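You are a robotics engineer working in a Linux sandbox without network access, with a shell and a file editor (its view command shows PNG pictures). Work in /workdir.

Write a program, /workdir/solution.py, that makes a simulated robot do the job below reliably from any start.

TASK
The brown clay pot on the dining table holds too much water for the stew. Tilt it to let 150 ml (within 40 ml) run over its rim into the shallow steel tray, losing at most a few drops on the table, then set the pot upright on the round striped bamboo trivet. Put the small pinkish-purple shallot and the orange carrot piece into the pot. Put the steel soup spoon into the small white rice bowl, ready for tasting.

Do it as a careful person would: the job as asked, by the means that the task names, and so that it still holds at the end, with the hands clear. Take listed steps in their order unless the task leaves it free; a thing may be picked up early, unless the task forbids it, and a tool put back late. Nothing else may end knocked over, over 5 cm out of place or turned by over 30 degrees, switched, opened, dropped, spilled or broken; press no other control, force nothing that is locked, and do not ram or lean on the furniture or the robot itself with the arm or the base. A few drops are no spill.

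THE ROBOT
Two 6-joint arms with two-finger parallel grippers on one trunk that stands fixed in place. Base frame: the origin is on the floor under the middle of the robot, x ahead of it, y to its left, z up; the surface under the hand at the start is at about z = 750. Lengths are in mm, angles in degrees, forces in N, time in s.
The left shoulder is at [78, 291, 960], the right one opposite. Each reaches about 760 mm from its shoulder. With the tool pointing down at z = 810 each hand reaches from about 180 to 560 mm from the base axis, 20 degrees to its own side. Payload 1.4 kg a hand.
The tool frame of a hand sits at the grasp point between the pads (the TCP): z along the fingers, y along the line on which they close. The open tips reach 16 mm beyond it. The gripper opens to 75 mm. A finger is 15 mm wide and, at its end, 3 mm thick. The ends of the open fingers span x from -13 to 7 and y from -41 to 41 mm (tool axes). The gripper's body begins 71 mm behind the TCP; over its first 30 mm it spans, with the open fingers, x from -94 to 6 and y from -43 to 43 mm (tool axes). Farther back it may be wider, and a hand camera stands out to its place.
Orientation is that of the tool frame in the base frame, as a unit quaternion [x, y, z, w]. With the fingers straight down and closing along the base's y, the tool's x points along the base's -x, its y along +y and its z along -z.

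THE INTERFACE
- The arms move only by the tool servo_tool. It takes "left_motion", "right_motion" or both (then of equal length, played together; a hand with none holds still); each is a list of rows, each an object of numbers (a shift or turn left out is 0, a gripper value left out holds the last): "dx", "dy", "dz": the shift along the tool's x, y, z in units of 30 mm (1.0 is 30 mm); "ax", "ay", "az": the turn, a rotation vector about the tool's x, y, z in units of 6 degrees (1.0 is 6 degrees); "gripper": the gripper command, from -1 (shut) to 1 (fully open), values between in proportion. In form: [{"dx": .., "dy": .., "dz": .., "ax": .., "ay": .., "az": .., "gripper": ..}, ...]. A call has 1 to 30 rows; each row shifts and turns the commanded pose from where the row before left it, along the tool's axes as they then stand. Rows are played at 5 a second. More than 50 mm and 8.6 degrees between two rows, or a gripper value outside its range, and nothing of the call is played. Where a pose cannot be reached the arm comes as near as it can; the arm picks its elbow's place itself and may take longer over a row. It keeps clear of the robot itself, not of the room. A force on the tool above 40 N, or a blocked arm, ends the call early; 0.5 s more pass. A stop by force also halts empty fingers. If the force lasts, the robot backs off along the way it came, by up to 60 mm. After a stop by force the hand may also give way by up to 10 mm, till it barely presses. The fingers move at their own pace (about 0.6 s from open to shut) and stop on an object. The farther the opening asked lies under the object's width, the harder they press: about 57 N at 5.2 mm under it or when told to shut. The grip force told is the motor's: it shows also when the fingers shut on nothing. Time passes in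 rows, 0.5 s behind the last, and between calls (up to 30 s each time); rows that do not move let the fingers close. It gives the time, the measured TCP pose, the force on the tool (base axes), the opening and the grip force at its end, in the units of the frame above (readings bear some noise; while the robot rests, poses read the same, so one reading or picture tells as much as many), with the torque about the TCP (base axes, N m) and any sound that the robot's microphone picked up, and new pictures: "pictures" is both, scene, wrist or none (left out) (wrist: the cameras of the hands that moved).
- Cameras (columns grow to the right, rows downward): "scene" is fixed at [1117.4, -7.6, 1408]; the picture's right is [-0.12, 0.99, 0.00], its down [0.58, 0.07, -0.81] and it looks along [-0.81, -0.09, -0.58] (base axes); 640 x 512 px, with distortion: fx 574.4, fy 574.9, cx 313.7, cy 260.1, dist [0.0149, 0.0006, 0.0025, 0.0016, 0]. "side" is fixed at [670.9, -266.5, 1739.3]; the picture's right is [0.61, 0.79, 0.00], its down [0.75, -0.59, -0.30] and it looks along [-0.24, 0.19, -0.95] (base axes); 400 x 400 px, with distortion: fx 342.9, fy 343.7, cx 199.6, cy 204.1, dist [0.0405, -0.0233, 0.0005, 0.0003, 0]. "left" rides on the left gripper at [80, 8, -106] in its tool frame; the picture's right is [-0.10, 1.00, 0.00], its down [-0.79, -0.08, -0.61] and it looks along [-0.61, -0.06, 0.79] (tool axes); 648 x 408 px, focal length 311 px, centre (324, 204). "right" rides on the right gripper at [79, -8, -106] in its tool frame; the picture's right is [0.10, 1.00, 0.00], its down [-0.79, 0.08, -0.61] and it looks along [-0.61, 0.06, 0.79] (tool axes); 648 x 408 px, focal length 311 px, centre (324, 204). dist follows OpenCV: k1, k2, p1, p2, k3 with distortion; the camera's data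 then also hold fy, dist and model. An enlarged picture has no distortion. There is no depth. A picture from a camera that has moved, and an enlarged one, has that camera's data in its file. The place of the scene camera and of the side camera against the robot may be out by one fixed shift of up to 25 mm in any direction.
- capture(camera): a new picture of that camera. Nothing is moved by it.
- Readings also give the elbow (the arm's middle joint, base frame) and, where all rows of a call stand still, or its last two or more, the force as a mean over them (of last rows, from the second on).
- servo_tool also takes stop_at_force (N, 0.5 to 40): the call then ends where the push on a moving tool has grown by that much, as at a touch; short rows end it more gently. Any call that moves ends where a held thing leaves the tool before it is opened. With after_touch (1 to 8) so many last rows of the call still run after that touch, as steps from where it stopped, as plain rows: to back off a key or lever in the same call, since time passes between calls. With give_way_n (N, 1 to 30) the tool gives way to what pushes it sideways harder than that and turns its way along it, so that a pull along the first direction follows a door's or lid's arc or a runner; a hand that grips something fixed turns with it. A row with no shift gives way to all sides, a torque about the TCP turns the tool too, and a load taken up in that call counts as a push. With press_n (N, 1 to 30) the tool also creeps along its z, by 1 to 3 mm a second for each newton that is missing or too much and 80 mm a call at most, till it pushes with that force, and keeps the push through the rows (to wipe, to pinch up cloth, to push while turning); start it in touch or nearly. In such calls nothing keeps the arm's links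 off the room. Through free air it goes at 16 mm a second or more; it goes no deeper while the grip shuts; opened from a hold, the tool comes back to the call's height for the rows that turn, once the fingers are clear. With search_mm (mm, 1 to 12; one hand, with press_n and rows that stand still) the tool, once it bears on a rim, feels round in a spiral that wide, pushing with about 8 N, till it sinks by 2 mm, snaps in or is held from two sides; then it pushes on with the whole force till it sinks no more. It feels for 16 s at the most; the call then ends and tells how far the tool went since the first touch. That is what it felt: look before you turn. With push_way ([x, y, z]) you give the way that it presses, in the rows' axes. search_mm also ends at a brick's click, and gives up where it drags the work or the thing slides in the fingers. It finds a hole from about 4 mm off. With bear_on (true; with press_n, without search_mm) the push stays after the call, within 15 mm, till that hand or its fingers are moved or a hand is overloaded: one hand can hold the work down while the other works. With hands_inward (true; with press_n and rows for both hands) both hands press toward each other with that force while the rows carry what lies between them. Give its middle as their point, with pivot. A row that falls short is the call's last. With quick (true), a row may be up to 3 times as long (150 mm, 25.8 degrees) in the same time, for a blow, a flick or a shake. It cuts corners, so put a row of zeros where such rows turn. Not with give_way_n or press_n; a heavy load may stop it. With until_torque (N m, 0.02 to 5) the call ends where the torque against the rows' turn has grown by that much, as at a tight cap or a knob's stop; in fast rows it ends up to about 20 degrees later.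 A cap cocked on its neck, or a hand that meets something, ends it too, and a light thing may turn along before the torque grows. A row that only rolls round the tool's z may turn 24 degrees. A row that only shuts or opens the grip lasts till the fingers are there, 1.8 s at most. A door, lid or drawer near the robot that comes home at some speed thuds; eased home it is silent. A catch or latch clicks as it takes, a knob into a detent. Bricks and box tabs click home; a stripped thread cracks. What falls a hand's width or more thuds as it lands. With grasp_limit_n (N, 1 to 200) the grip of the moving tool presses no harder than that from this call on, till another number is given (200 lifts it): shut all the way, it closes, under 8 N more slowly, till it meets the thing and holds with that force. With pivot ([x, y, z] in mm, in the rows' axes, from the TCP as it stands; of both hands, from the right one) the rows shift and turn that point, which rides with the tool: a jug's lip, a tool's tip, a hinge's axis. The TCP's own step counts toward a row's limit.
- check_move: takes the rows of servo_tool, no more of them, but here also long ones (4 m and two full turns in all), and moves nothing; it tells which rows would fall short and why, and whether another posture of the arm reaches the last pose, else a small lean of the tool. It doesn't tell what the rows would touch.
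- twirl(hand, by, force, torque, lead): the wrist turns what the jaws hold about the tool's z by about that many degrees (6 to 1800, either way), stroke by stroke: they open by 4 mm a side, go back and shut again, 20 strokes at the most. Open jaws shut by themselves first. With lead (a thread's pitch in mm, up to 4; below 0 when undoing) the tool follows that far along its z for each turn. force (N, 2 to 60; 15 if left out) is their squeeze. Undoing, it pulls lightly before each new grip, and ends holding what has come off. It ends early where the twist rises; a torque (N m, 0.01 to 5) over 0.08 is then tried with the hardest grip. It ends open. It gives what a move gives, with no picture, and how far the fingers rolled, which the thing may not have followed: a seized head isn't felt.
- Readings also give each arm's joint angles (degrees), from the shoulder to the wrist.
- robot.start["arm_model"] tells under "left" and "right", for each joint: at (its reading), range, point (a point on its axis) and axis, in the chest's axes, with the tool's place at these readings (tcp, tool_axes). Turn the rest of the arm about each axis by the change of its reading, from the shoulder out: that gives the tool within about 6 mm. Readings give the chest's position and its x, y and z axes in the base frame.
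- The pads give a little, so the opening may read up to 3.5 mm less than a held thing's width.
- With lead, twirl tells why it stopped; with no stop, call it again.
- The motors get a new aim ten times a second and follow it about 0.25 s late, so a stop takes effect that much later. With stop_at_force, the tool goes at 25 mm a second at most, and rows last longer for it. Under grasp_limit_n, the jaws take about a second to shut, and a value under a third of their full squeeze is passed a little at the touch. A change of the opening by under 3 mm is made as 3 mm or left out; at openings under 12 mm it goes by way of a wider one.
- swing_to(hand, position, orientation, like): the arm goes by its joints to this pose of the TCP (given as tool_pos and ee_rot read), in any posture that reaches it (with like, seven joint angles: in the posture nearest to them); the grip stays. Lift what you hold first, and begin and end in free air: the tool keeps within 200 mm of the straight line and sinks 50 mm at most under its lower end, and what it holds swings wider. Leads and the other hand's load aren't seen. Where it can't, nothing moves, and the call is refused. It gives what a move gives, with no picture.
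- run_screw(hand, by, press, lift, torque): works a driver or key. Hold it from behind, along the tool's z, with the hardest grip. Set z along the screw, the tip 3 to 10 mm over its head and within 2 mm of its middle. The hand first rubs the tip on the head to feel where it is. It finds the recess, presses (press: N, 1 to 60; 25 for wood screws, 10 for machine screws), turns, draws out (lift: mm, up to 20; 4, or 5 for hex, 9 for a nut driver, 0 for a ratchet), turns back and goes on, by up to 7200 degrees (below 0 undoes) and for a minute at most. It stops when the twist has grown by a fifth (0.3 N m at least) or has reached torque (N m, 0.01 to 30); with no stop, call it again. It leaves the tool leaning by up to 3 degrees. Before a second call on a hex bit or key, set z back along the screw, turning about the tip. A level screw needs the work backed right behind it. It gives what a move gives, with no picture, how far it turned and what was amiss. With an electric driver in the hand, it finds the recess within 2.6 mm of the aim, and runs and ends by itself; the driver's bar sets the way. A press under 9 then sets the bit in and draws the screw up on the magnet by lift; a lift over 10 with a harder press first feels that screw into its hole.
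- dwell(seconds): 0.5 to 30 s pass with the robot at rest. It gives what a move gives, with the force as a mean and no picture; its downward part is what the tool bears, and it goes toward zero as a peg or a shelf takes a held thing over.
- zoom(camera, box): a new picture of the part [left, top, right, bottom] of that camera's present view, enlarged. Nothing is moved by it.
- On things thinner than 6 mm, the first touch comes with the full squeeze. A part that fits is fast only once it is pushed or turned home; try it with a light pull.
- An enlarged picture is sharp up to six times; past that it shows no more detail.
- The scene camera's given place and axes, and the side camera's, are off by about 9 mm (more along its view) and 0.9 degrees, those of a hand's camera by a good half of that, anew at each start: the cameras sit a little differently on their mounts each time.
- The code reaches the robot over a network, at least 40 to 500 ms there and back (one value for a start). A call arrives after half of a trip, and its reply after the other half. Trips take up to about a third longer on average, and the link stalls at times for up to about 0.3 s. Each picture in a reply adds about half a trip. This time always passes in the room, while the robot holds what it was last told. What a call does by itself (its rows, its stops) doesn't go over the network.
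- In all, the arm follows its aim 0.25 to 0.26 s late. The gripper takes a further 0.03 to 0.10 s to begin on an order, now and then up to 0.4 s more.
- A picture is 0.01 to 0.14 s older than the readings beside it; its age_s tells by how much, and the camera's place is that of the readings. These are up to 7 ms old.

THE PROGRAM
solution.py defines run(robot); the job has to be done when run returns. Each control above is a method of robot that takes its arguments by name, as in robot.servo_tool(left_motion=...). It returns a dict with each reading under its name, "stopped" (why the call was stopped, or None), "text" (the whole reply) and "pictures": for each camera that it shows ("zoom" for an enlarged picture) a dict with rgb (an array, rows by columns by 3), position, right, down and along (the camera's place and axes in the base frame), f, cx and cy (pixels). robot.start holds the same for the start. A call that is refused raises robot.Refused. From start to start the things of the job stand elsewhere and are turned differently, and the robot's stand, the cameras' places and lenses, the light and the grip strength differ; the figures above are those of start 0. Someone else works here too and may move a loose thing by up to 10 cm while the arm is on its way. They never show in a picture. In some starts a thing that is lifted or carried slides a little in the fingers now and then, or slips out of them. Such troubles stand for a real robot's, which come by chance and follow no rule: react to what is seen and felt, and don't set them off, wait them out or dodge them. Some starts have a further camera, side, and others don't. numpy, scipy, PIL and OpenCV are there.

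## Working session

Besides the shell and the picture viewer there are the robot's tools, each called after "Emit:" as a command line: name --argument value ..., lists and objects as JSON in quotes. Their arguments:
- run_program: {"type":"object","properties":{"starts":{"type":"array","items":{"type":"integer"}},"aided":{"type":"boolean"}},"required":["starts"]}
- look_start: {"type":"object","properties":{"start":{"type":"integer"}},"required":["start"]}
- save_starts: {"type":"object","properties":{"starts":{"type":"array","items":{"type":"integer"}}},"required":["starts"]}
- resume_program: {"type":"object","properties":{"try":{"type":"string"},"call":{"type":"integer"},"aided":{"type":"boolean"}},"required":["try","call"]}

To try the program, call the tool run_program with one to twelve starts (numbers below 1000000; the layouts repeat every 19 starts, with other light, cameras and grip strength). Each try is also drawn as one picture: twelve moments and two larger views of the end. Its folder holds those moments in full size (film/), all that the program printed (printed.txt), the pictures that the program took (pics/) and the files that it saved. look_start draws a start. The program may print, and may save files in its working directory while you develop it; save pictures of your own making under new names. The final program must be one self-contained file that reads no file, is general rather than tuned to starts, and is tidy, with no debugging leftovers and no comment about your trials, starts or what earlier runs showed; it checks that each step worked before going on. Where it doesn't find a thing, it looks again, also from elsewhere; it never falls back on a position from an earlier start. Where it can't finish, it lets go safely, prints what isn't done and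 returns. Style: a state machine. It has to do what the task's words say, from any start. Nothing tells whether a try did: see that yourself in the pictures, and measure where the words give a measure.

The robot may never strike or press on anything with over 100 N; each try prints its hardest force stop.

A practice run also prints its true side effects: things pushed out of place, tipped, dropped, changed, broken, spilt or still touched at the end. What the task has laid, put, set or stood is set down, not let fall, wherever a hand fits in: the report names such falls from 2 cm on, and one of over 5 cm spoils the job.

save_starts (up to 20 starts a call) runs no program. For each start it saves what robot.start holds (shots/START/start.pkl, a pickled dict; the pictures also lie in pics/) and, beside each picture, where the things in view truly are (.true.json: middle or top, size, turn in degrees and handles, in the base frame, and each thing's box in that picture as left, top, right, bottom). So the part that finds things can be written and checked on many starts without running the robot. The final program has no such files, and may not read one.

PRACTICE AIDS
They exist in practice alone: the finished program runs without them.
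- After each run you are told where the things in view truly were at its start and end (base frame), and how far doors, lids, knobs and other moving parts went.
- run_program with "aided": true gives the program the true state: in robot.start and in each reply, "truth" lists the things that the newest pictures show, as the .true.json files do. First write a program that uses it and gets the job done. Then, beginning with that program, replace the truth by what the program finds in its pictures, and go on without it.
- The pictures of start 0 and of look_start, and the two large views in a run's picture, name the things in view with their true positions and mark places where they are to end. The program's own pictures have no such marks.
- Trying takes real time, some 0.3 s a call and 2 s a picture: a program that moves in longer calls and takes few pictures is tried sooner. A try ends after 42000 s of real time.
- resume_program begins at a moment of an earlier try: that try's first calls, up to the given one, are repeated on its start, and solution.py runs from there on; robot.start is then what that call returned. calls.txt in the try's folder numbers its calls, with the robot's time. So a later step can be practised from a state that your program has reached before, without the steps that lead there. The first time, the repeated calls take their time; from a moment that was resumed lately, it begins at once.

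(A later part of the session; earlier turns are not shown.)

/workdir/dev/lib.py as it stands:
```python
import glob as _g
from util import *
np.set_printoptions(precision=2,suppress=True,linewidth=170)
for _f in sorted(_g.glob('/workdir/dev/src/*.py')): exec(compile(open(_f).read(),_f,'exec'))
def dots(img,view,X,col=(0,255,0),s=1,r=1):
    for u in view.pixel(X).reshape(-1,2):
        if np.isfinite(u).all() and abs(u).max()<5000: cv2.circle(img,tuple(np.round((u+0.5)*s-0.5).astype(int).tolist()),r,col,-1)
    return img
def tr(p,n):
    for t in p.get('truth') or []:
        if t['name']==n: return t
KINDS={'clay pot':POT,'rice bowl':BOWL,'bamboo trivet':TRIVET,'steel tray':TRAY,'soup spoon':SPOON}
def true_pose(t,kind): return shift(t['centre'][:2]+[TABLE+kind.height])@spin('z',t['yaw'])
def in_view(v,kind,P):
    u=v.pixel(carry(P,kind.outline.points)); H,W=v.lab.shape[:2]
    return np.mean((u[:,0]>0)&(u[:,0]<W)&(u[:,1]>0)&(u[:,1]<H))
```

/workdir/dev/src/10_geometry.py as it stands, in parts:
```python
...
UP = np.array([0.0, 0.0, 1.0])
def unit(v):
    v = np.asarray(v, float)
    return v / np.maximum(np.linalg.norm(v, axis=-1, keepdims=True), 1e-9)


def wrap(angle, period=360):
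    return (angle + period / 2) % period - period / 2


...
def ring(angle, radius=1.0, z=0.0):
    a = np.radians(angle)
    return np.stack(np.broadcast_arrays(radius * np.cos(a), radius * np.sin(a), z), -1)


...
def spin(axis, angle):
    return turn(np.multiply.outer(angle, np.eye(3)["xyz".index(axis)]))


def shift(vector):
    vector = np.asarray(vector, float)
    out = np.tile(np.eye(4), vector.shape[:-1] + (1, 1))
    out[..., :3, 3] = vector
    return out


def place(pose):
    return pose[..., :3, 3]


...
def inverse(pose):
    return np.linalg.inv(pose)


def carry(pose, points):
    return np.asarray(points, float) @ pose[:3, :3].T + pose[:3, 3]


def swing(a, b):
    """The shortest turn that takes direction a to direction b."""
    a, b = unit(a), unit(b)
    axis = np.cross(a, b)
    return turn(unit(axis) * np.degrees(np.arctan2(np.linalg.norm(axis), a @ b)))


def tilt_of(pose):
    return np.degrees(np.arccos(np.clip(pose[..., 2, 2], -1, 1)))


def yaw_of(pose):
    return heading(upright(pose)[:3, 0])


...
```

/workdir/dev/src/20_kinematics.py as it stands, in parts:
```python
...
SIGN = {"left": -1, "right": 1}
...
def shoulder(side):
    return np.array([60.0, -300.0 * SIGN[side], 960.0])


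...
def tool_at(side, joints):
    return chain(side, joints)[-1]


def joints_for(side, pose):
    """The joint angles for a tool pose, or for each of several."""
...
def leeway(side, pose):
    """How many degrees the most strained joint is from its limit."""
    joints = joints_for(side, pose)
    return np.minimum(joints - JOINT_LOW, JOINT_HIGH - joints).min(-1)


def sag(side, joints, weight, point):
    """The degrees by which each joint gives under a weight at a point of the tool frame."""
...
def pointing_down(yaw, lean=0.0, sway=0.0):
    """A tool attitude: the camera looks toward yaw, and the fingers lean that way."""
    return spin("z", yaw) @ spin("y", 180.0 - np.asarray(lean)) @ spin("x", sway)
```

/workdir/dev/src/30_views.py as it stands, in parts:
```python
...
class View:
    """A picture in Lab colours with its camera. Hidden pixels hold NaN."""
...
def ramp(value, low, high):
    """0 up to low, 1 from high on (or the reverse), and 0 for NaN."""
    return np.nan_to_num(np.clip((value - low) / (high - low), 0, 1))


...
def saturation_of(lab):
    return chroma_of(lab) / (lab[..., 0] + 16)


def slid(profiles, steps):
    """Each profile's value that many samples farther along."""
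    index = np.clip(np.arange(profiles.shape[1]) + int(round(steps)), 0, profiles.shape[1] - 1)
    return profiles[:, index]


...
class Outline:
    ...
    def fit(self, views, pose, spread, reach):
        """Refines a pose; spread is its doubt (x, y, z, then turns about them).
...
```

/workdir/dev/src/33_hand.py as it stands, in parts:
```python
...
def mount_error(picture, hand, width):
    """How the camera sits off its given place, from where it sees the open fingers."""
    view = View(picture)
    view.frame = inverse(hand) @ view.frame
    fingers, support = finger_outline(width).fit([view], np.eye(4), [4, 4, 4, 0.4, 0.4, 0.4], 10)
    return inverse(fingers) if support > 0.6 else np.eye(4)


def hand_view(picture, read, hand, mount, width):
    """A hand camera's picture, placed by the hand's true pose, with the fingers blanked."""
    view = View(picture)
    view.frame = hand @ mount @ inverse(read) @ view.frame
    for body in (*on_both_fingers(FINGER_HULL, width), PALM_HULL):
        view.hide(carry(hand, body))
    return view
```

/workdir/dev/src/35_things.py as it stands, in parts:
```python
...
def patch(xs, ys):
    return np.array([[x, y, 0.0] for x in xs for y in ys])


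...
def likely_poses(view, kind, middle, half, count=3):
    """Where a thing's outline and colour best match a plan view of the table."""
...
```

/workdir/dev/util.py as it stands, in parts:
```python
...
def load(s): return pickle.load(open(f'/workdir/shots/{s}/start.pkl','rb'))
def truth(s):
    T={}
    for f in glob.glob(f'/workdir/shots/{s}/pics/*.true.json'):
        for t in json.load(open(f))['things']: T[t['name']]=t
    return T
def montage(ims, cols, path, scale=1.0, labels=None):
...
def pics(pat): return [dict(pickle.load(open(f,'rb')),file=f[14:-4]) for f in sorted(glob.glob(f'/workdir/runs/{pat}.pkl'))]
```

View /workdir/view/a.png

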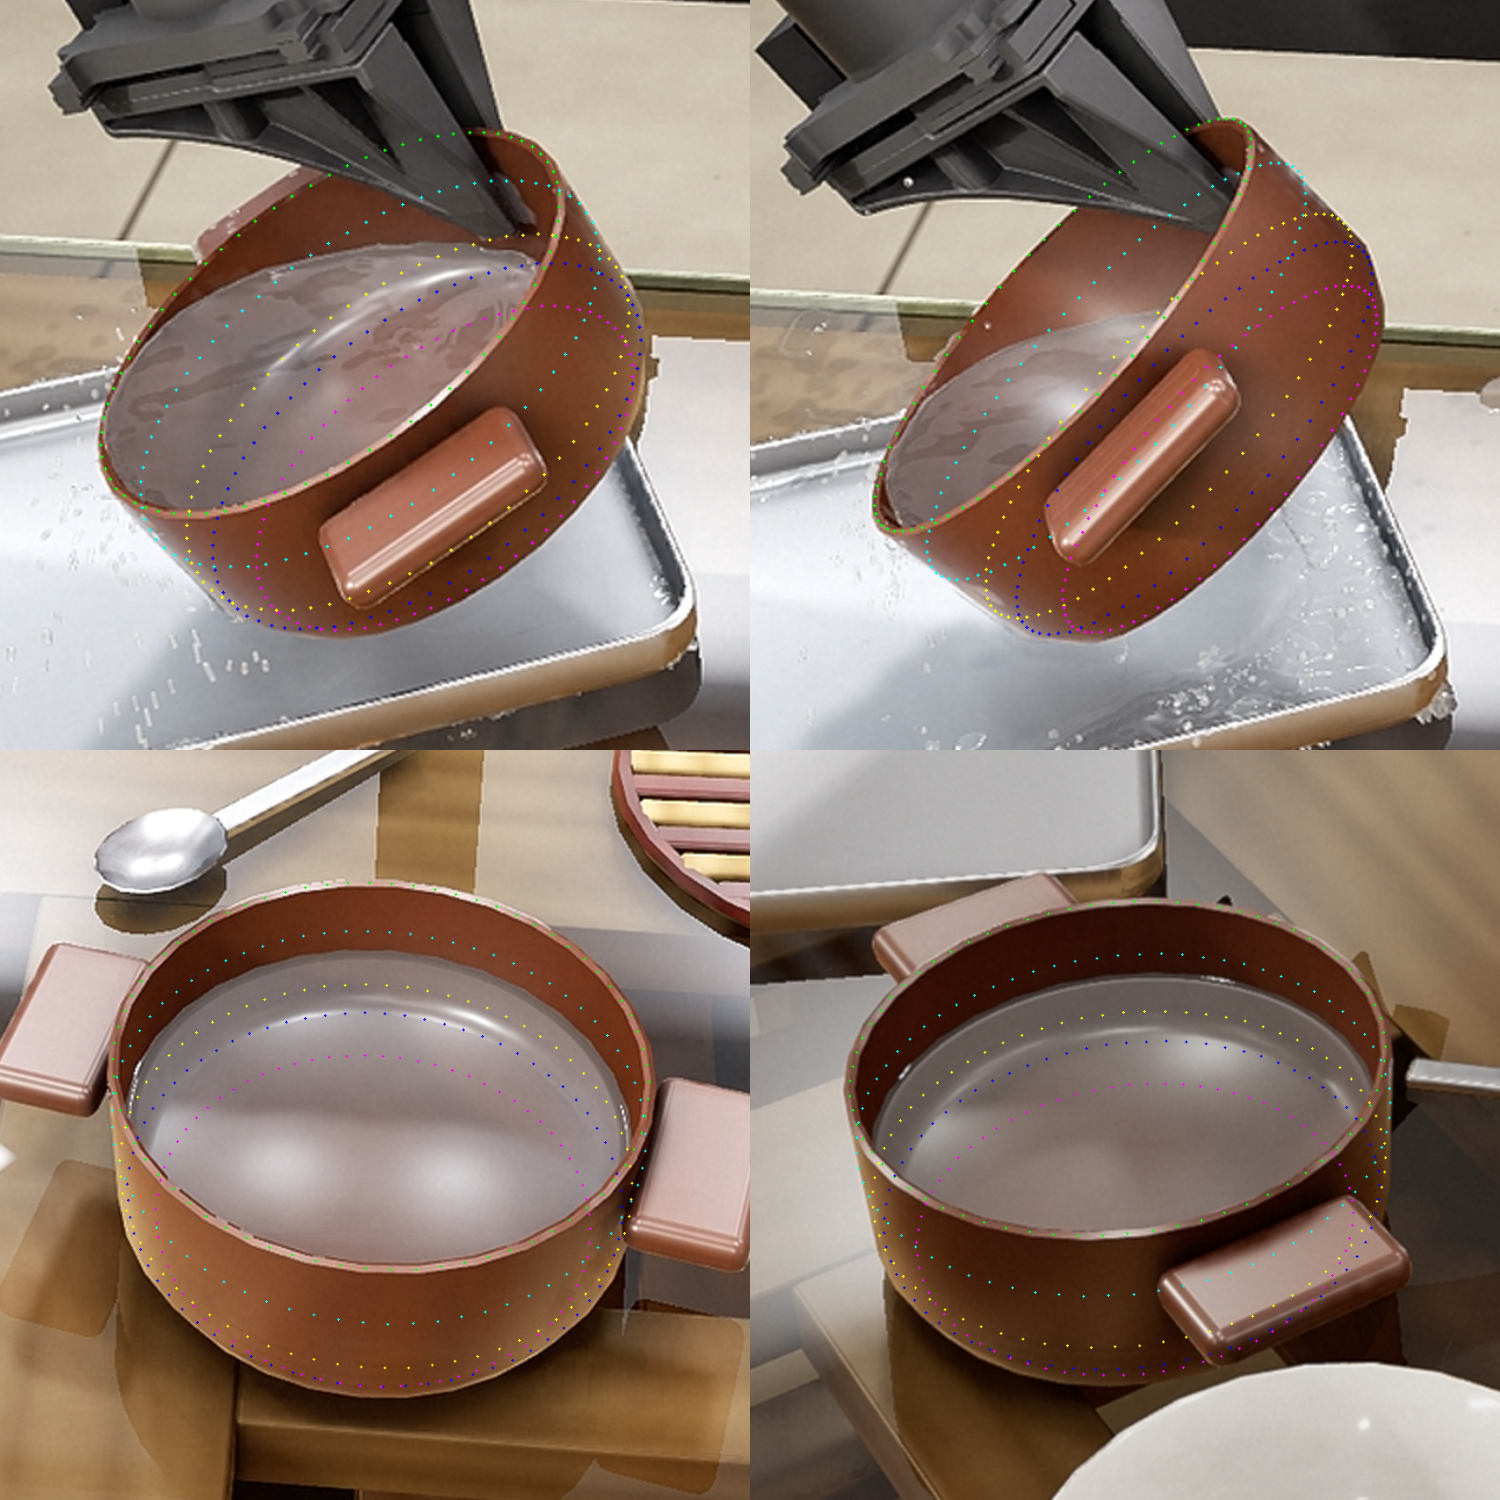

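```bash
cd /workdir/dev; cat > src/39_water.py <<'E'
# ----------------------------------------------------------------------------
# The water, in the pot's frame.
# ----------------------------------------------------------------------------

POT_INSIDE, POT_FLOOR, POT_CORNER = 71.3, -56.0, 9.0
POT_OUTSIDE, POT_FOOT = 74.5, 10.0


def pot_columns(size=3.0):
    """The inside of the pot as upright columns: the foot of each, and the ml in 1 mm of one."""
    grid = patch(*[np.arange(-72 + size / 2, 72, size)] * 2)
    out = np.hypot(grid[:, 0], grid[:, 1])
    into_corner = np.clip(out - POT_INSIDE + POT_CORNER, 0, POT_CORNER)
    grid[:, 2] = POT_FLOOR + POT_CORNER - np.sqrt(POT_CORNER ** 2 - into_corner ** 2)
    feet = grid[out < POT_INSIDE]
    return feet, np.pi * POT_INSIDE ** 2 / len(feet) / 1000


COLUMNS, COLUMN_ML = pot_columns()


def depths(level, up):
    """The depth in each column under a surface that meets the pot's axis at that level."""
    return np.maximum(level - COLUMNS[:, :2] @ up[:2] / up[2] - COLUMNS[:, 2], 0)


def volume_under(level, up=UP):
    return depths(level, up).sum() * COLUMN_ML


def level_for(volume, up=UP):
    return optimize.brentq(lambda level: volume_under(level, up) - volume, -200, 200, xtol=0.01)


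def water_middle(volume, up):
    depth = depths(level_for(volume, up), up)
    return depth @ (COLUMNS + np.outer(depth / 2, UP)) / depth.sum()


def brim_tilt(volume):
    """The tilt at which that much water stands at the lip."""
    def excess(slope):
        return volume_under(-POT_INSIDE * slope, np.array([-slope, 0, 1])) - volume
    return np.degrees(np.arctan(optimize.brentq(excess, -1, 20)))


def waterline(view, pot):
    """Points where the deep red of the far wall turns grey under water."""
    eye = carry(inverse(pot), place(view.frame))
    around, heights = np.arange(0, 360, 2.0), np.arange(-1.0, POT_FLOOR + 3, -0.25)
    facing = unit(eye * [1, 1, 0] - ring(around, POT_INSIDE))
    around = around[(facing * ring(around)).sum(-1) < -0.35]
    wall = view.colours(carry(pot, ring(around[:, None], POT_INSIDE, heights)))
    rich = saturation_of(wall)
    wet = ndimage.minimum_filter1d(ramp(rich, 0.42, 0.28), 9, axis=1)
    dry = ndimage.minimum_filter1d(ramp(rich, 0.3, 0.5), 5, axis=1)
    evidence = slid(dry, -6) * slid(wet, 8)
    points = []
    for angle, colours, row in zip(around, wall, evidence):
        peak = int(np.argmax(ndimage.uniform_filter1d(row, 5)))
        first = max(peak - 8, 0)
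        change = np.linalg.norm(np.diff(colours[first:peak + 9], axis=0), axis=-1) ** 4
        if row[peak] > 0.5 and change.sum() > 0:
            edge = first + 0.5 + np.average(np.arange(len(change)), weights=change)
            points.append(ring(angle, POT_INSIDE, heights[0] - 0.25 * edge))
    return np.reshape(points, (-1, 3))


def water_surface(view, pot):
    """The level at the pot's axis and the true vertical, in the pot's frame; None if unclear."""
    points = waterline(view, pot)
    if len(points) < 15:
        return None
    expected = -pot[2, :2] / pot[2, 2]

    def misfit(x):
        return np.r_[x[0] + points[:, :2] @ x[1:] - points[:, 2], (x[1:] - expected) / 0.05]

    x = np.r_[np.median(points[:, 2] - points[:, :2] @ expected), expected]
    for softness in (3.0, 1.0, 0.5):
        x = optimize.least_squares(misfit, x, loss="cauchy", f_scale=softness, x_scale=[1, 0.02, 0.02]).x
    if np.sum(np.abs(misfit(x)[:-2]) < 1.0) < max(15, 0.6 * len(points)):
        return None
    return x[0], unit(np.r_[-x[1:], 1.0])
E
cat > t16.py <<'E'
from lib import *
M={}; ims=[]
for p in pics('005*/p0*zscene_pot')+pics('005*/p0*t_start')+pics('005*/p0*t_pot'):
    side,what=p['tag'].split('_'); run=p['file'].split('/')[0]
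    if what=='start': M[run,side]=mount_error(p,p['poses'][side],p['width'][side]); continue
    P=true_pose(tr(p,'clay pot'),POT)
    v=View(p) if side=='zscene' else hand_view(p,p['poses'][side],p['poses'][side],M[run,side],p['width'][side])
    Q,sc=likely_poses(v,POT,place(P),(40,40),1)[0]
    Q,sup=POT.outline.fit([v],Q,[15,15,15,4,4,0],20)
    v.frame=swing(Q[:3,2],UP)@v.frame; Q=swing(Q[:3,2],UP)@Q
    w=water_surface(v,Q)
    print(p['file'][9:].ljust(20),len(waterline(v,Q)),w and f'{w[0]:.1f} {volume_under(*w):.0f} tilt {np.degrees(np.arccos(w[1][2])):.1f}',end=' | ')
print()
Z={p['tag'][6:]+p['file'][12:15]:p for p in pics('004*/p0*zscene*')}
for p in pics('004*/p0*right*')[2:]:
    H=p['poses']['right']; v=hand_view(p,H,H,M['005_start0','right'],8)
    Q=H@shift([-14,73,-12])@spin('y',180)
    Q,sup=POT.outline.fit([v],Q,[10,10,10,4,4,4],12)
    w=water_surface(v,Q); t=tr(p,'clay pot')
    o=''
    z=Z.get(p['tag'][5:]+'%03d'%(int(p['file'][12:15])+1))
    if z:
        vz=View(z); R,s2=POT.outline.fit([vz],Q,[25,25,25,6,6,6],35); R,s2=POT.outline.fit([vz],R,[15,15,15,4,4,4],12); w2=water_surface(vz,R)
        o=f'zoom {s2:.2f} tilt {tilt_of(R):.1f} n {len(waterline(vz,R))} '+str(w2 and f'{volume_under(*w2):.0f} {np.degrees(np.arccos(w2[1][2])):.1f}')
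    print(p['file'][11:].ljust(16),f'{sup:.2f}',len(waterline(v,Q)),w and f'{w[0]:.1f} V {volume_under(*w):.0f} tilt {np.degrees(np.arccos(w[1][2])):.1f} brim {brim_tilt(volume_under(*w)):.1f}',f'arm {tilt_of(Q):.1f}',o)
    ims.append(dots(p['rgb'].copy(),v,carry(Q,waterline(v,Q)),r=1))
montage(ims[4:],3,'../view/a.png',0.9)
E
python3 t16.py
```

```text
0/p006_zscene_pot    76 -25.7 475 tilt 0.5 | 1/p006_zscene_pot    75 -25.9 472 tilt 0.7 | 11/p006_zscene_pot   77 -26.4 465 tilt 1.1 | 14/p006_zscene_pot   75 -25.5 478 tilt 0.5 | 2/p006_zscene_pot    76 -25.5 478 tilt 0.5 | 5/p006_zscene_pot    77 -25.8 473 tilt 0.7 | 7/p006_zscene_pot    76 -26.2 468 tilt 1.0 | 8/p006_zscene_pot    76 -25.9 473 tilt 0.7 | 0/p013_right_pot     82 -25.5 479 tilt 0.4 | 0/p014_right_pot     83 -23.3 514 tilt 2.3 | 0/p018_left_pot      96 -24.9 489 tilt 0.4 | 1/p013_right_pot     93 -25.1 486 tilt 0.2 | 1/p014_right_pot     84 -25.1 485 tilt 0.1 | 1/p018_left_pot      84 -24.6 492 tilt 0.2 | 11/p013_right_pot    94 -24.8 490 tilt 0.5 | 11/p014_right_pot    84 -25.1 484 tilt 0.1 | 11/p018_left_pot     83 -25.3 482 tilt 0.2 | 14/p013_right_pot    83 -25.3 482 tilt 0.4 | 14/p014_right_pot    86 -24.8 489 tilt 0.3 | 14/p018_left_pot     85 -22.6 524 tilt 2.4 | 2/p013_right_pot     98 -25.2 484 tilt 0.0 | 2/p014_right_pot     81 -25.1 486 tilt 0.2 | 2/p018_left_pot      96 -25.2 483 tilt 0.2 | 5/p013_right_pot     93 -24.8 489 tilt 0.2 | 5/p014_right_pot     87 -24.6 493 tilt 0.8 | 5/p018_left_pot      94 -25.2 483 tilt 0.1 | 7/p013_right_pot     85 -25.1 484 tilt 0.2 | 7/p014_right_pot     90 -25.3 482 tilt 0.1 | 7/p018_left_pot      88 -25.1 485 tilt 2.3 | 8/p013_right_pot     93 -25.4 480 tilt 0.3 | 8/p014_right_pot     106 -25.3 481 tilt 0.2 | 8/p018_left_pot      92 -23.9 503 tilt 1.5 | 
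p005_rightshut   0.55 62 -16.8 V 618 tilt 7.3 brim 13.3 arm 3.9 zoom 0.82 tilt 0.4 n 58 486 5.5
p007_rightlift   0.57 70 -24.8 V 490 tilt 0.4 brim 19.2 arm 3.1 zoom 0.84 tilt 0.8 n 54 464 1.3
p009_rightlift   0.62 64 -23.9 V 505 tilt 7.4 brim 18.5 arm 5.4 zoom 0.87 tilt 8.2 n 57 473 6.8
p011_rightlift   0.67 71 -22.1 V 533 tilt 13.6 brim 17.2 arm 11.0 zoom 0.83 tilt 14.3 n 67 462 13.8
p013_rightlift   0.63 71 -23.6 V 510 tilt 14.4 brim 18.3 arm 11.7 
p014_rightt0     0.57 23 -20.3 V 561 tilt 6.5 brim 15.9 arm 6.3 zoom 0.68 tilt 10.6 n 7 None
p016_rightt10    0.69 45 -20.4 V 560 tilt 12.6 brim 16.0 arm 12.5 zoom 0.85 tilt 16.2 n 49 479 16.2
p018_rightt17    0.55 19 -20.5 V 558 tilt 18.8 brim 16.1 arm 18.7 zoom 0.74 tilt 22.2 n 45 463 21.4
p020_rightt21    0.58 32 -29.3 V 423 tilt 25.7 brim 22.2 arm 23.0 zoom 0.73 tilt 26.3 n 50 380 25.8
p022_rightt24    0.61 41 -40.6 V 290 tilt 30.7 brim 29.3 arm 26.5 zoom 0.76 tilt 29.3 n 46 303 29.1
p024_rightt27    0.65 36 -45.5 V 254 tilt 33.9 brim 31.9 arm 29.2 zoom 0.71 tilt 32.3 n 29 None
p026_rightt30    0.65 30 -48.2 V 235 tilt 35.2 brim 33.4 arm 32.3 zoom 0.73 tilt 35.2 n 26 None
p028_rightt33    0.65 24 -45.9 V 265 tilt 36.4 brim 31.1 arm 35.5 zoom 0.77 tilt 38.4 n 21 195 38.3
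p030_rightt36    0.67 24 -52.8 V 217 tilt 38.8 brim 35.1 arm 38.4 zoom 0.78 tilt 41.5 n 20 179 39.6
p032_rightt15    0.69 61 -47.2 V 182 tilt 23.1 brim 38.6 arm 20.3 zoom 0.85 tilt 23.7 n 51 None
p034_rightt0     0.73 65 -44.7 V 174 tilt 9.5 brim 39.6 arm 5.4 zoom 0.86 tilt 9.5 n 55 212 8.1
```

View /workdir/view/a.png

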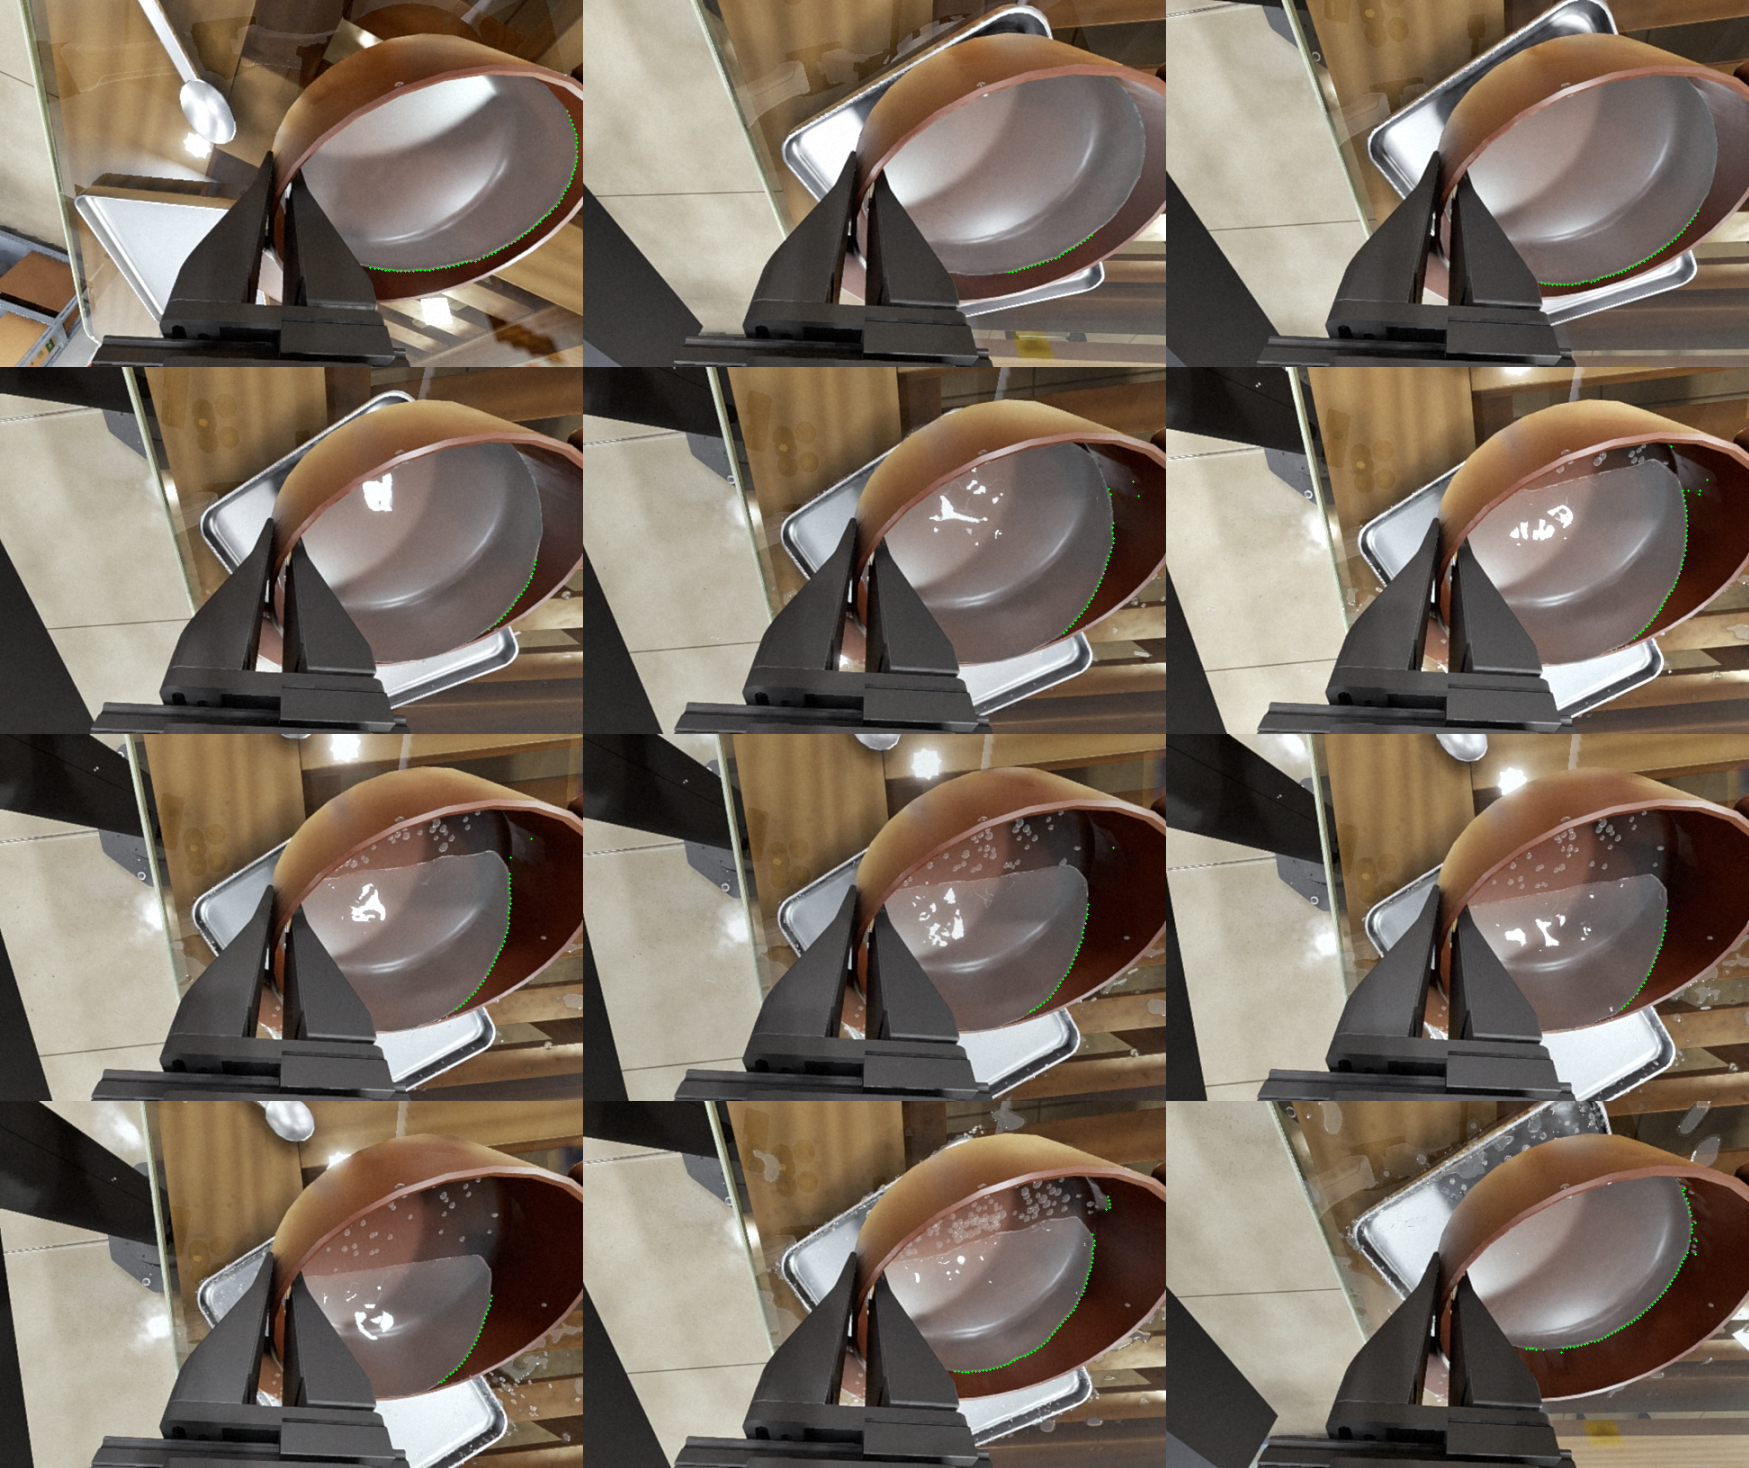

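```bash
cd /workdir/dev; cat > t17.py <<'E'
from lib import *
L=[l for l in pickle.load(open('looks.pkl','rb')) if l['sup']>0.6 and l['what']!='spoon' and l['seen']>0.6 and not (l['run'][9:] in('11','7') and l['side']=='right')]
keys=sorted({(l['run'],l['side']) for l in L})
def res(x,G,q0,side):
    d=x[:6]; c=x[6:9]+place(tool_at(side,q0))-place(tool_at(side,q0+d))
    T=shift(c)@tool_at(side,np.array([l['q'] for l in G])+d)@np.array([l['rel'] for l in G])
    P=np.array([l['P'] for l in G])
    yaw=[wrap(yaw_of(t)-yaw_of(l['P']),180)/.6 for t,l in zip(T,G) if l['what']=='tray']
    return np.r_[((place(T)-place(P))/1.7).ravel(),(np.degrees(T[:,:2,2])/.5).ravel(),yaw,x/np.r_[.7,.7,.7,3,3,3,2,2,2]]
for az in (0,10,20,30):
  for r in (300,400):
    tot=0;X=[]
    for k in keys:
        side=k[1]; G=[l for l in L if (l['run'],l['side'])==k]
        q0=joints_for(side,shift(shoulder(side)*[1,1,0]+ring(az*SIGN[side],r,800))@pointing_down(0))
        f=optimize.least_squares(res,np.zeros(9),args=(G,q0,side),loss='soft_l1'); tot+=f.cost; X.append(f.x)
    print(az,r,round(tot,1),np.sqrt(np.mean(np.square(X),0)),np.mean(X,0), q0.round())
E
python3 t17.py
cat > t18.py <<'E'
from lib import *
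import time
def hold_for(h,lean):  # tool pose in pot frame, grip at pot +x
    return shift([72,0,-15])@pointing_down(90*h,lean)
for s in range(19):
    T=truth(s); pot=true_pose(T['clay pot'],POT); tray=np.array(T['steel tray']['centre']); tv=np.array(T['bamboo trivet']['centre'])
    o=[]
    for lean in (10,20,30):
      best=(-99,)
      for h in (1,-1):
        G=hold_for(h,lean); ph=np.r_[np.arange(50,131,10.),np.arange(230,311,10.)]
        g=pot@spin('z',ph)@G; a=np.minimum(leeway('right',g),leeway('right',g@shift([0,0,-80]))).max()
        yw=np.arange(0,360,10.)
        P=[shift(np.r_[tray[:2],z])@spin('z',yw)@spin('y',-t)@shift([66,0,60])@G for t,z in ((0,785),(20,755),(40,755))]
        b=np.min([leeway('right',p) for p in P],0).max()
        c=np.min([leeway('right',shift(np.r_[tv[:2],z])@spin('z',yw)@G) for z in (818,845)],0).max()
        if min(a,b,c)>best[0]: best=(min(a,b,c),h,a,b,c)
      o.append(np.round(best[1:]).astype(int))
    print(s,tv[:2],*o)
E
python3 t18.py
```

```text
0 300 80.1 [0.41 0.4  0.15 2.22 1.35 1.42 0.65 0.71 0.49] [ 0.09  0.26  0.    1.17 -0.04  0.81 -0.34  0.15 -0.13] [  0.  28. 113.  39.  90.   0.]
0 400 80.5 [0.43 0.37 0.14 2.18 1.35 1.41 0.7  0.64 0.78] [ 0.11  0.25  0.03  1.16 -0.04  0.8  -0.34  0.12 -0.46] [ 0. 47. 80. 53. 90.  0.]
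10 300 82.5 [0.39 0.36 0.19 2.27 1.35 1.45 0.59 1.4  0.53] [ 0.06  0.23 -0.01  1.22 -0.03  0.85 -0.35 -0.2  -0.16] [  9.  28. 113.  39.  90.   9.]
10 400 82.9 [0.43 0.32 0.17 2.24 1.36 1.45 0.61 1.32 0.76] [ 0.11  0.21  0.04  1.22 -0.02  0.86 -0.33 -0.2  -0.44] [ 9. 47. 81. 53. 90.  9.]
20 300 87.5 [0.39 0.36 0.21 2.26 1.34 1.46 0.5  2.49 0.59] [ 0.02  0.24 -0.04  1.24 -0.02  0.87 -0.26 -0.64 -0.21] [ 17.  27. 114.  39.  90.  17.]
20 400 88.8 [0.42 0.32 0.19 2.25 1.35 1.47 0.53 2.54 0.83] [ 0.08  0.2   0.02  1.24 -0.01  0.89 -0.25 -0.7  -0.47] [18. 46. 81. 52. 90. 18.]
30 300 94.0 [0.4  0.39 0.23 2.21 1.34 1.46 0.64 3.61 0.67] [-0.03  0.26 -0.06  1.21 -0.02  0.87 -0.07 -1.09 -0.26] [ 26.  27. 115.  38.  90.  26.]
30 400 96.3 [0.41 0.34 0.19 2.21 1.35 1.47 0.68 3.87 0.98] [ 0.04  0.22 -0.    1.21 -0.    0.9  -0.05 -1.23 -0.55] [27. 46. 82. 52. 90. 27.]
0 [340. 140.] [-1 10 38 26] [-1 31 35 41] [-1 50 23 58]
1 [302. 298.] [] [ -1 -41  32 -95] [ -1  24  44 -28]
2 [373. 265.] [] [  1   0  41 -97] [  1  18  32 -30]
3 [332. 292.] [] [] [ -1  46  36 -43]
4 [282. 208.] [ 1  9 31 18] [ 1 30 42 34] [ 1 50 35 51]
5 [267. 223.] [ 1 26 38 15] [ 1 43 33 31] [ 1 52 22 50]
6 [287. 153.] [ 1  7 36 29] [ 1 30 39 43] [-1 50 28 52]
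7 [393. 204.] [  1   5 -55 -30] [ 1 28 25  2] [ 1 47 40 30]
8 [282. 208.] [ 1 30 38 18] [ 1 46 33 34] [ 1 39 22 51]
9 [300. 273.] [ -1  16  38 -68] [ -1  35  39 -41] [-1 52 28 18]
10 [301. 235.] [ 1 16 38  4] [-1 33 26 21] [ 1 52 16 40]
11 [375. 226.] [ -1  -2  31 -49] [ -1  25  43 -23] [-1 45 41 24]
12 [330. 240.] [  1  11  16 -29] [ 1 21 38  3] [ 1 45 47 31]
13 [302. 237.] [ 1  7 33  3] [ 1 29 43 20] [-1 46 35 39]
14 [266. 247.] [ 1 26 35  6] [-1 40 24 23] [ 1 47 15 41]
15 [237. 135.] [-1 13 35 35] [-1 33 40 46] [ 1 38 30 58]
16 [380. 240.] [ -1  -4  32 -83] [ -1  32  42 -55] [-1 51 34 11]
17 [317. 218.] [ 1 15 38  9] [-1 40 39 26] [ 1 53 26 44]
18 [282. 158.] [-1 22 36 28] [-1 40 40 43] [-1 46 31 53]
```

```bash
cd /workdir/dev; cat > t19.py <<'E'
from lib import *
L=[l for l in pickle.load(open('looks.pkl','rb')) if l['sup']>0.6 and l['what']!='spoon' and l['seen']>0.6 and l['run']=='005_start0' and l['side']=='right']
q0=np.array([0,28,113,39,90,0.]); side='right'
p=pics('005_start0/p0*right_start')[0]; mount=mount_error(p,p['poses'][side],p['width'][side])
z=pics('005_start0/p0*zscene_pot')[0]; v=View(z); P=true_pose(tr(z,'clay pot'),POT)
Q,_=likely_poses(v,POT,place(P),(45,45),1)[0]; Q,_=POT.outline.fit([v],Q,[15,15,15,4,4,0],12)
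C=shift(place(P))@swing(Q[:3,2],UP)@shift(-place(Q))
Z={int(p['file'][12:15]):p for p in pics('004*/p0*zscene*')}
D=[]
for p in pics('004*/p0*right*')[2:]:
    z=Z.get(int(p['file'][12:15])+1)
    if not z: continue
    H=p['poses'][side]; v=hand_view(p,H,H,mount,8)
    Q,sup=POT.outline.fit([v],H@shift([-14,73,-12])@spin('y',180),[10,10,10,4,4,4],12); rel=inverse(H)@Q
    vz=View(z); vz.frame=C@vz.frame; R,s2=POT.outline.fit([vz],Q,[25,25,25,6,6,6],35); R,s2=POT.outline.fit([vz],R,[15,15,15,4,4,4],12)
    D.append((p['tag'],joints_for(side,H),rel,R))
W=[0,4,7,9.3,9.3,9.3,9.2,8.4,7.7,7.2,6.9,6.6,6.4,6.4,6.4]
def T(x,q,rel,w):
    d=x[:6]; c=x[6:9]+place(tool_at(side,q0))-place(tool_at(side,q0+d))
    return shift(c)@tool_at(side,q+d+x[9:15]*sag(side,q,w,carry(rel,[0,0,-42])))@rel
def res(x,show=False):
    r=[]
    for l in L:
        t=T(x,l['q'],l['rel'],0); r+=[(place(t)-place(l['P']))/1.7,np.degrees(t[:2,2])/.5]
    for (n,q,rel,R),w in zip(D,W):
        t=T(x,q,rel,w); e=np.r_[place(t)-place(R),np.degrees(t[:2,2]-R[:2,2])]
        if show: print(n.ljust(10),e.round(1),'sag',sag(side,q,w,carry(rel,[0,0,-42])).round(1),'hold',place(rel).round(1),np.degrees(rel[:2,2]).round(1))
        if n[5]=='t' or w==0: r+=[e/[2,2,2,.5,.5]]
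    return np.concatenate(r+[(x/np.r_[.5,.5,.4,2.5,1.8,2,1,1,1.5,1,1,1,1,1,1])])
x=optimize.least_squares(res,np.zeros(15),loss='soft_l1').x; print(x); res(x,True)
for s in range(19):
    T_=truth(s); tv=np.array(T_['bamboo trivet']['centre']); m=T_['yellow mango']
    pts=carry(shift(m['centre'])@spin('z',m['yaw']),ring(np.arange(0,360,10.))*[60,35,0])
    print(s,int(np.linalg.norm((pts-tv)[:,:2],axis=1).min()),int(np.linalg.norm((np.array(T_['rice bowl']['centre'])-tv)[:2])),int(np.linalg.norm((np.array(T_['rice bowl']['centre'])-T_['clay pot']['centre'])[:2])),end=' | ')
E
python3 t19.py
```

```text
[-0.24  0.36 -0.01  2.99 -1.24  1.87 -0.07 -0.37  0.52  0.    0.07 -0.56  0.45 -0.06 -0.06]
rightshut  [-2.1  0.7 -5.5  0.1  0.4] sag [ 0.  0.  0.  0.  0. -0.] hold [ -8.7  72.  -16.1] [ 1.9 -0.9]
rightlift  [-3.1 -0.2 -4.   0.5  0.7] sag [ 0.   1.6  0.9  1.9  0.6 -0. ] hold [ -8.1  72.2 -17. ] [ 1.8 -1.6]
rightlift  [-0.3  0.1  0.1  0.5  0.7] sag [0.  2.6 1.5 2.1 0.9 0.1] hold [ -9.1  72.2 -14.8] [0.5 0.1]
rightlift  [0.9 0.7 2.  0.  0.5] sag [0.  3.4 1.9 2.1 1.1 0.1] hold [-11.5  73.   -9.3] [-0.8  4.1]
rightt0    [ 1.8 -0.5  1.5 -0.3 -0.3] sag [0.  2.4 1.9 3.9 1.3 0.2] hold [-10.6  72.8  -9.6] [-2.5  2.7]
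rightt10   [ 1.2  0.2  1.5 -0.1 -0.1] sag [0.  2.4 1.9 4.1 2.7 0.6] hold [-10.9  72.8  -7.9] [-2.4  4.3]
rightt17   [-0.7  0.1  0.3  0.8  0.2] sag [0.  2.3 1.9 4.1 4.2 1. ] hold [-11.   72.7  -8.4] [-1.9  4.8]
rightt21   [0.1 0.5 0.1 0.3 0.2] sag [0.  2.1 1.7 3.8 4.6 1.2] hold [-11.1  73.   -7.6] [-1.9  4.5]
rightt24   [-1.   0.2  1.1  0.5 -0.3] sag [0.  2.  1.6 3.5 4.8 1.2] hold [-11.1  71.9  -9.2] [-2.4  4.9]
rightt27   [-0.   0.4 -1.7 -0.2  0.1] sag [0.  1.8 1.5 3.2 4.9 1.3] hold [-12.2  72.9  -6.9] [-2.   4.2]
rightt30   [-2.8 -0.4 -2.5 -0.1 -0.2] sag [0.  1.7 1.4 2.8 5.1 1.3] hold [-11.5  72.   -8.1] [-2.2  4.4]
rightt33   [-1.5 -0.  -1.2 -0.3 -0.2] sag [0.  1.6 1.3 2.3 5.3 1.4] hold [-11.5  72.1  -8.5] [-2.3  4.3]
rightt36   [-0.3  0.2 -1.1 -0.7 -0.1] sag [0.  1.6 1.2 2.2 5.4 1.5] hold [-11.4  71.8  -8.4] [-2.3  4.3]
rightt15   [ 1.   2.2 -0.8  0.   0.4] sag [0.  1.6 1.3 3.  3.1 0.8] hold [-11.3  73.1  -7.5] [-2.1  4.1]
rightt0    [ 0.4  1.3  0.3 -0.1 -0.1] sag [0.  1.7 1.4 3.  0.8 0. ] hold [-10.8  72.2  -8.5] [-2.8  4.2]
0 225 235 208 | 1 166 218 213 | 2 147 198 206 | 3 127 243 207 | 4 209 240 252 | 5 139 205 200 | 6 208 186 207 | 7 157 177 201 | 8 153 188 193 | 9 141 222 206 | 10 179 219 231 | 11 135 198 200 | 12 171 190 206 | 13 177 218 232 | 14 165 204 207 | 15 230 239 222 | 16 171 190 223 | 17 144 204 207 | 18 209 240 206 | 
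```

```bash
cd /workdir/dev; cat > v.py <<'E'
from lib import *
ims=[]
for s in (1,2,3,11,13,16):
    S=load(s)
    for c in ('scene','side'):
        p=S['pictures'][c]; v=View(p); im=p['rgb'].copy()
        for sd in SIGN:
            X=place(tool_at(sd,[-50,0,100,70,90,0])); dots(im,v,X,(255,0,0),1,5); dots(im,v,np.r_[X[:2],750],(0,255,0),1,5)
        ims.append(cv2.resize(im,(int(im.shape[1]*400/im.shape[0]),400)))
    print(S['pictures']['scene']['position'],S['pictures']['side']['position'])
print(X)
montage(ims,4,'../view/a.png',0.9)
E
python3 v.py
```

```text
[1116.7 -425.3 1884.4] [ 703.6  233.8 1787.1]
[ 796.4  665.2 1356.5] [ 510.4 -105.6 1814.4]
[1151.1 -138.5 1422.3] [ 558.4  310.1 1756.8]
[ 549.  -573.1 1654.3] [ 745.   -26.7 1770.8]
[ 864.  -568.4 1454.7] [ 633.4 -129.1 1788.3]
[1081.7 -416.5 1357.8] [ 765.4 -148.  2098.5]
[ 233.62 -506.91  996.25]
```

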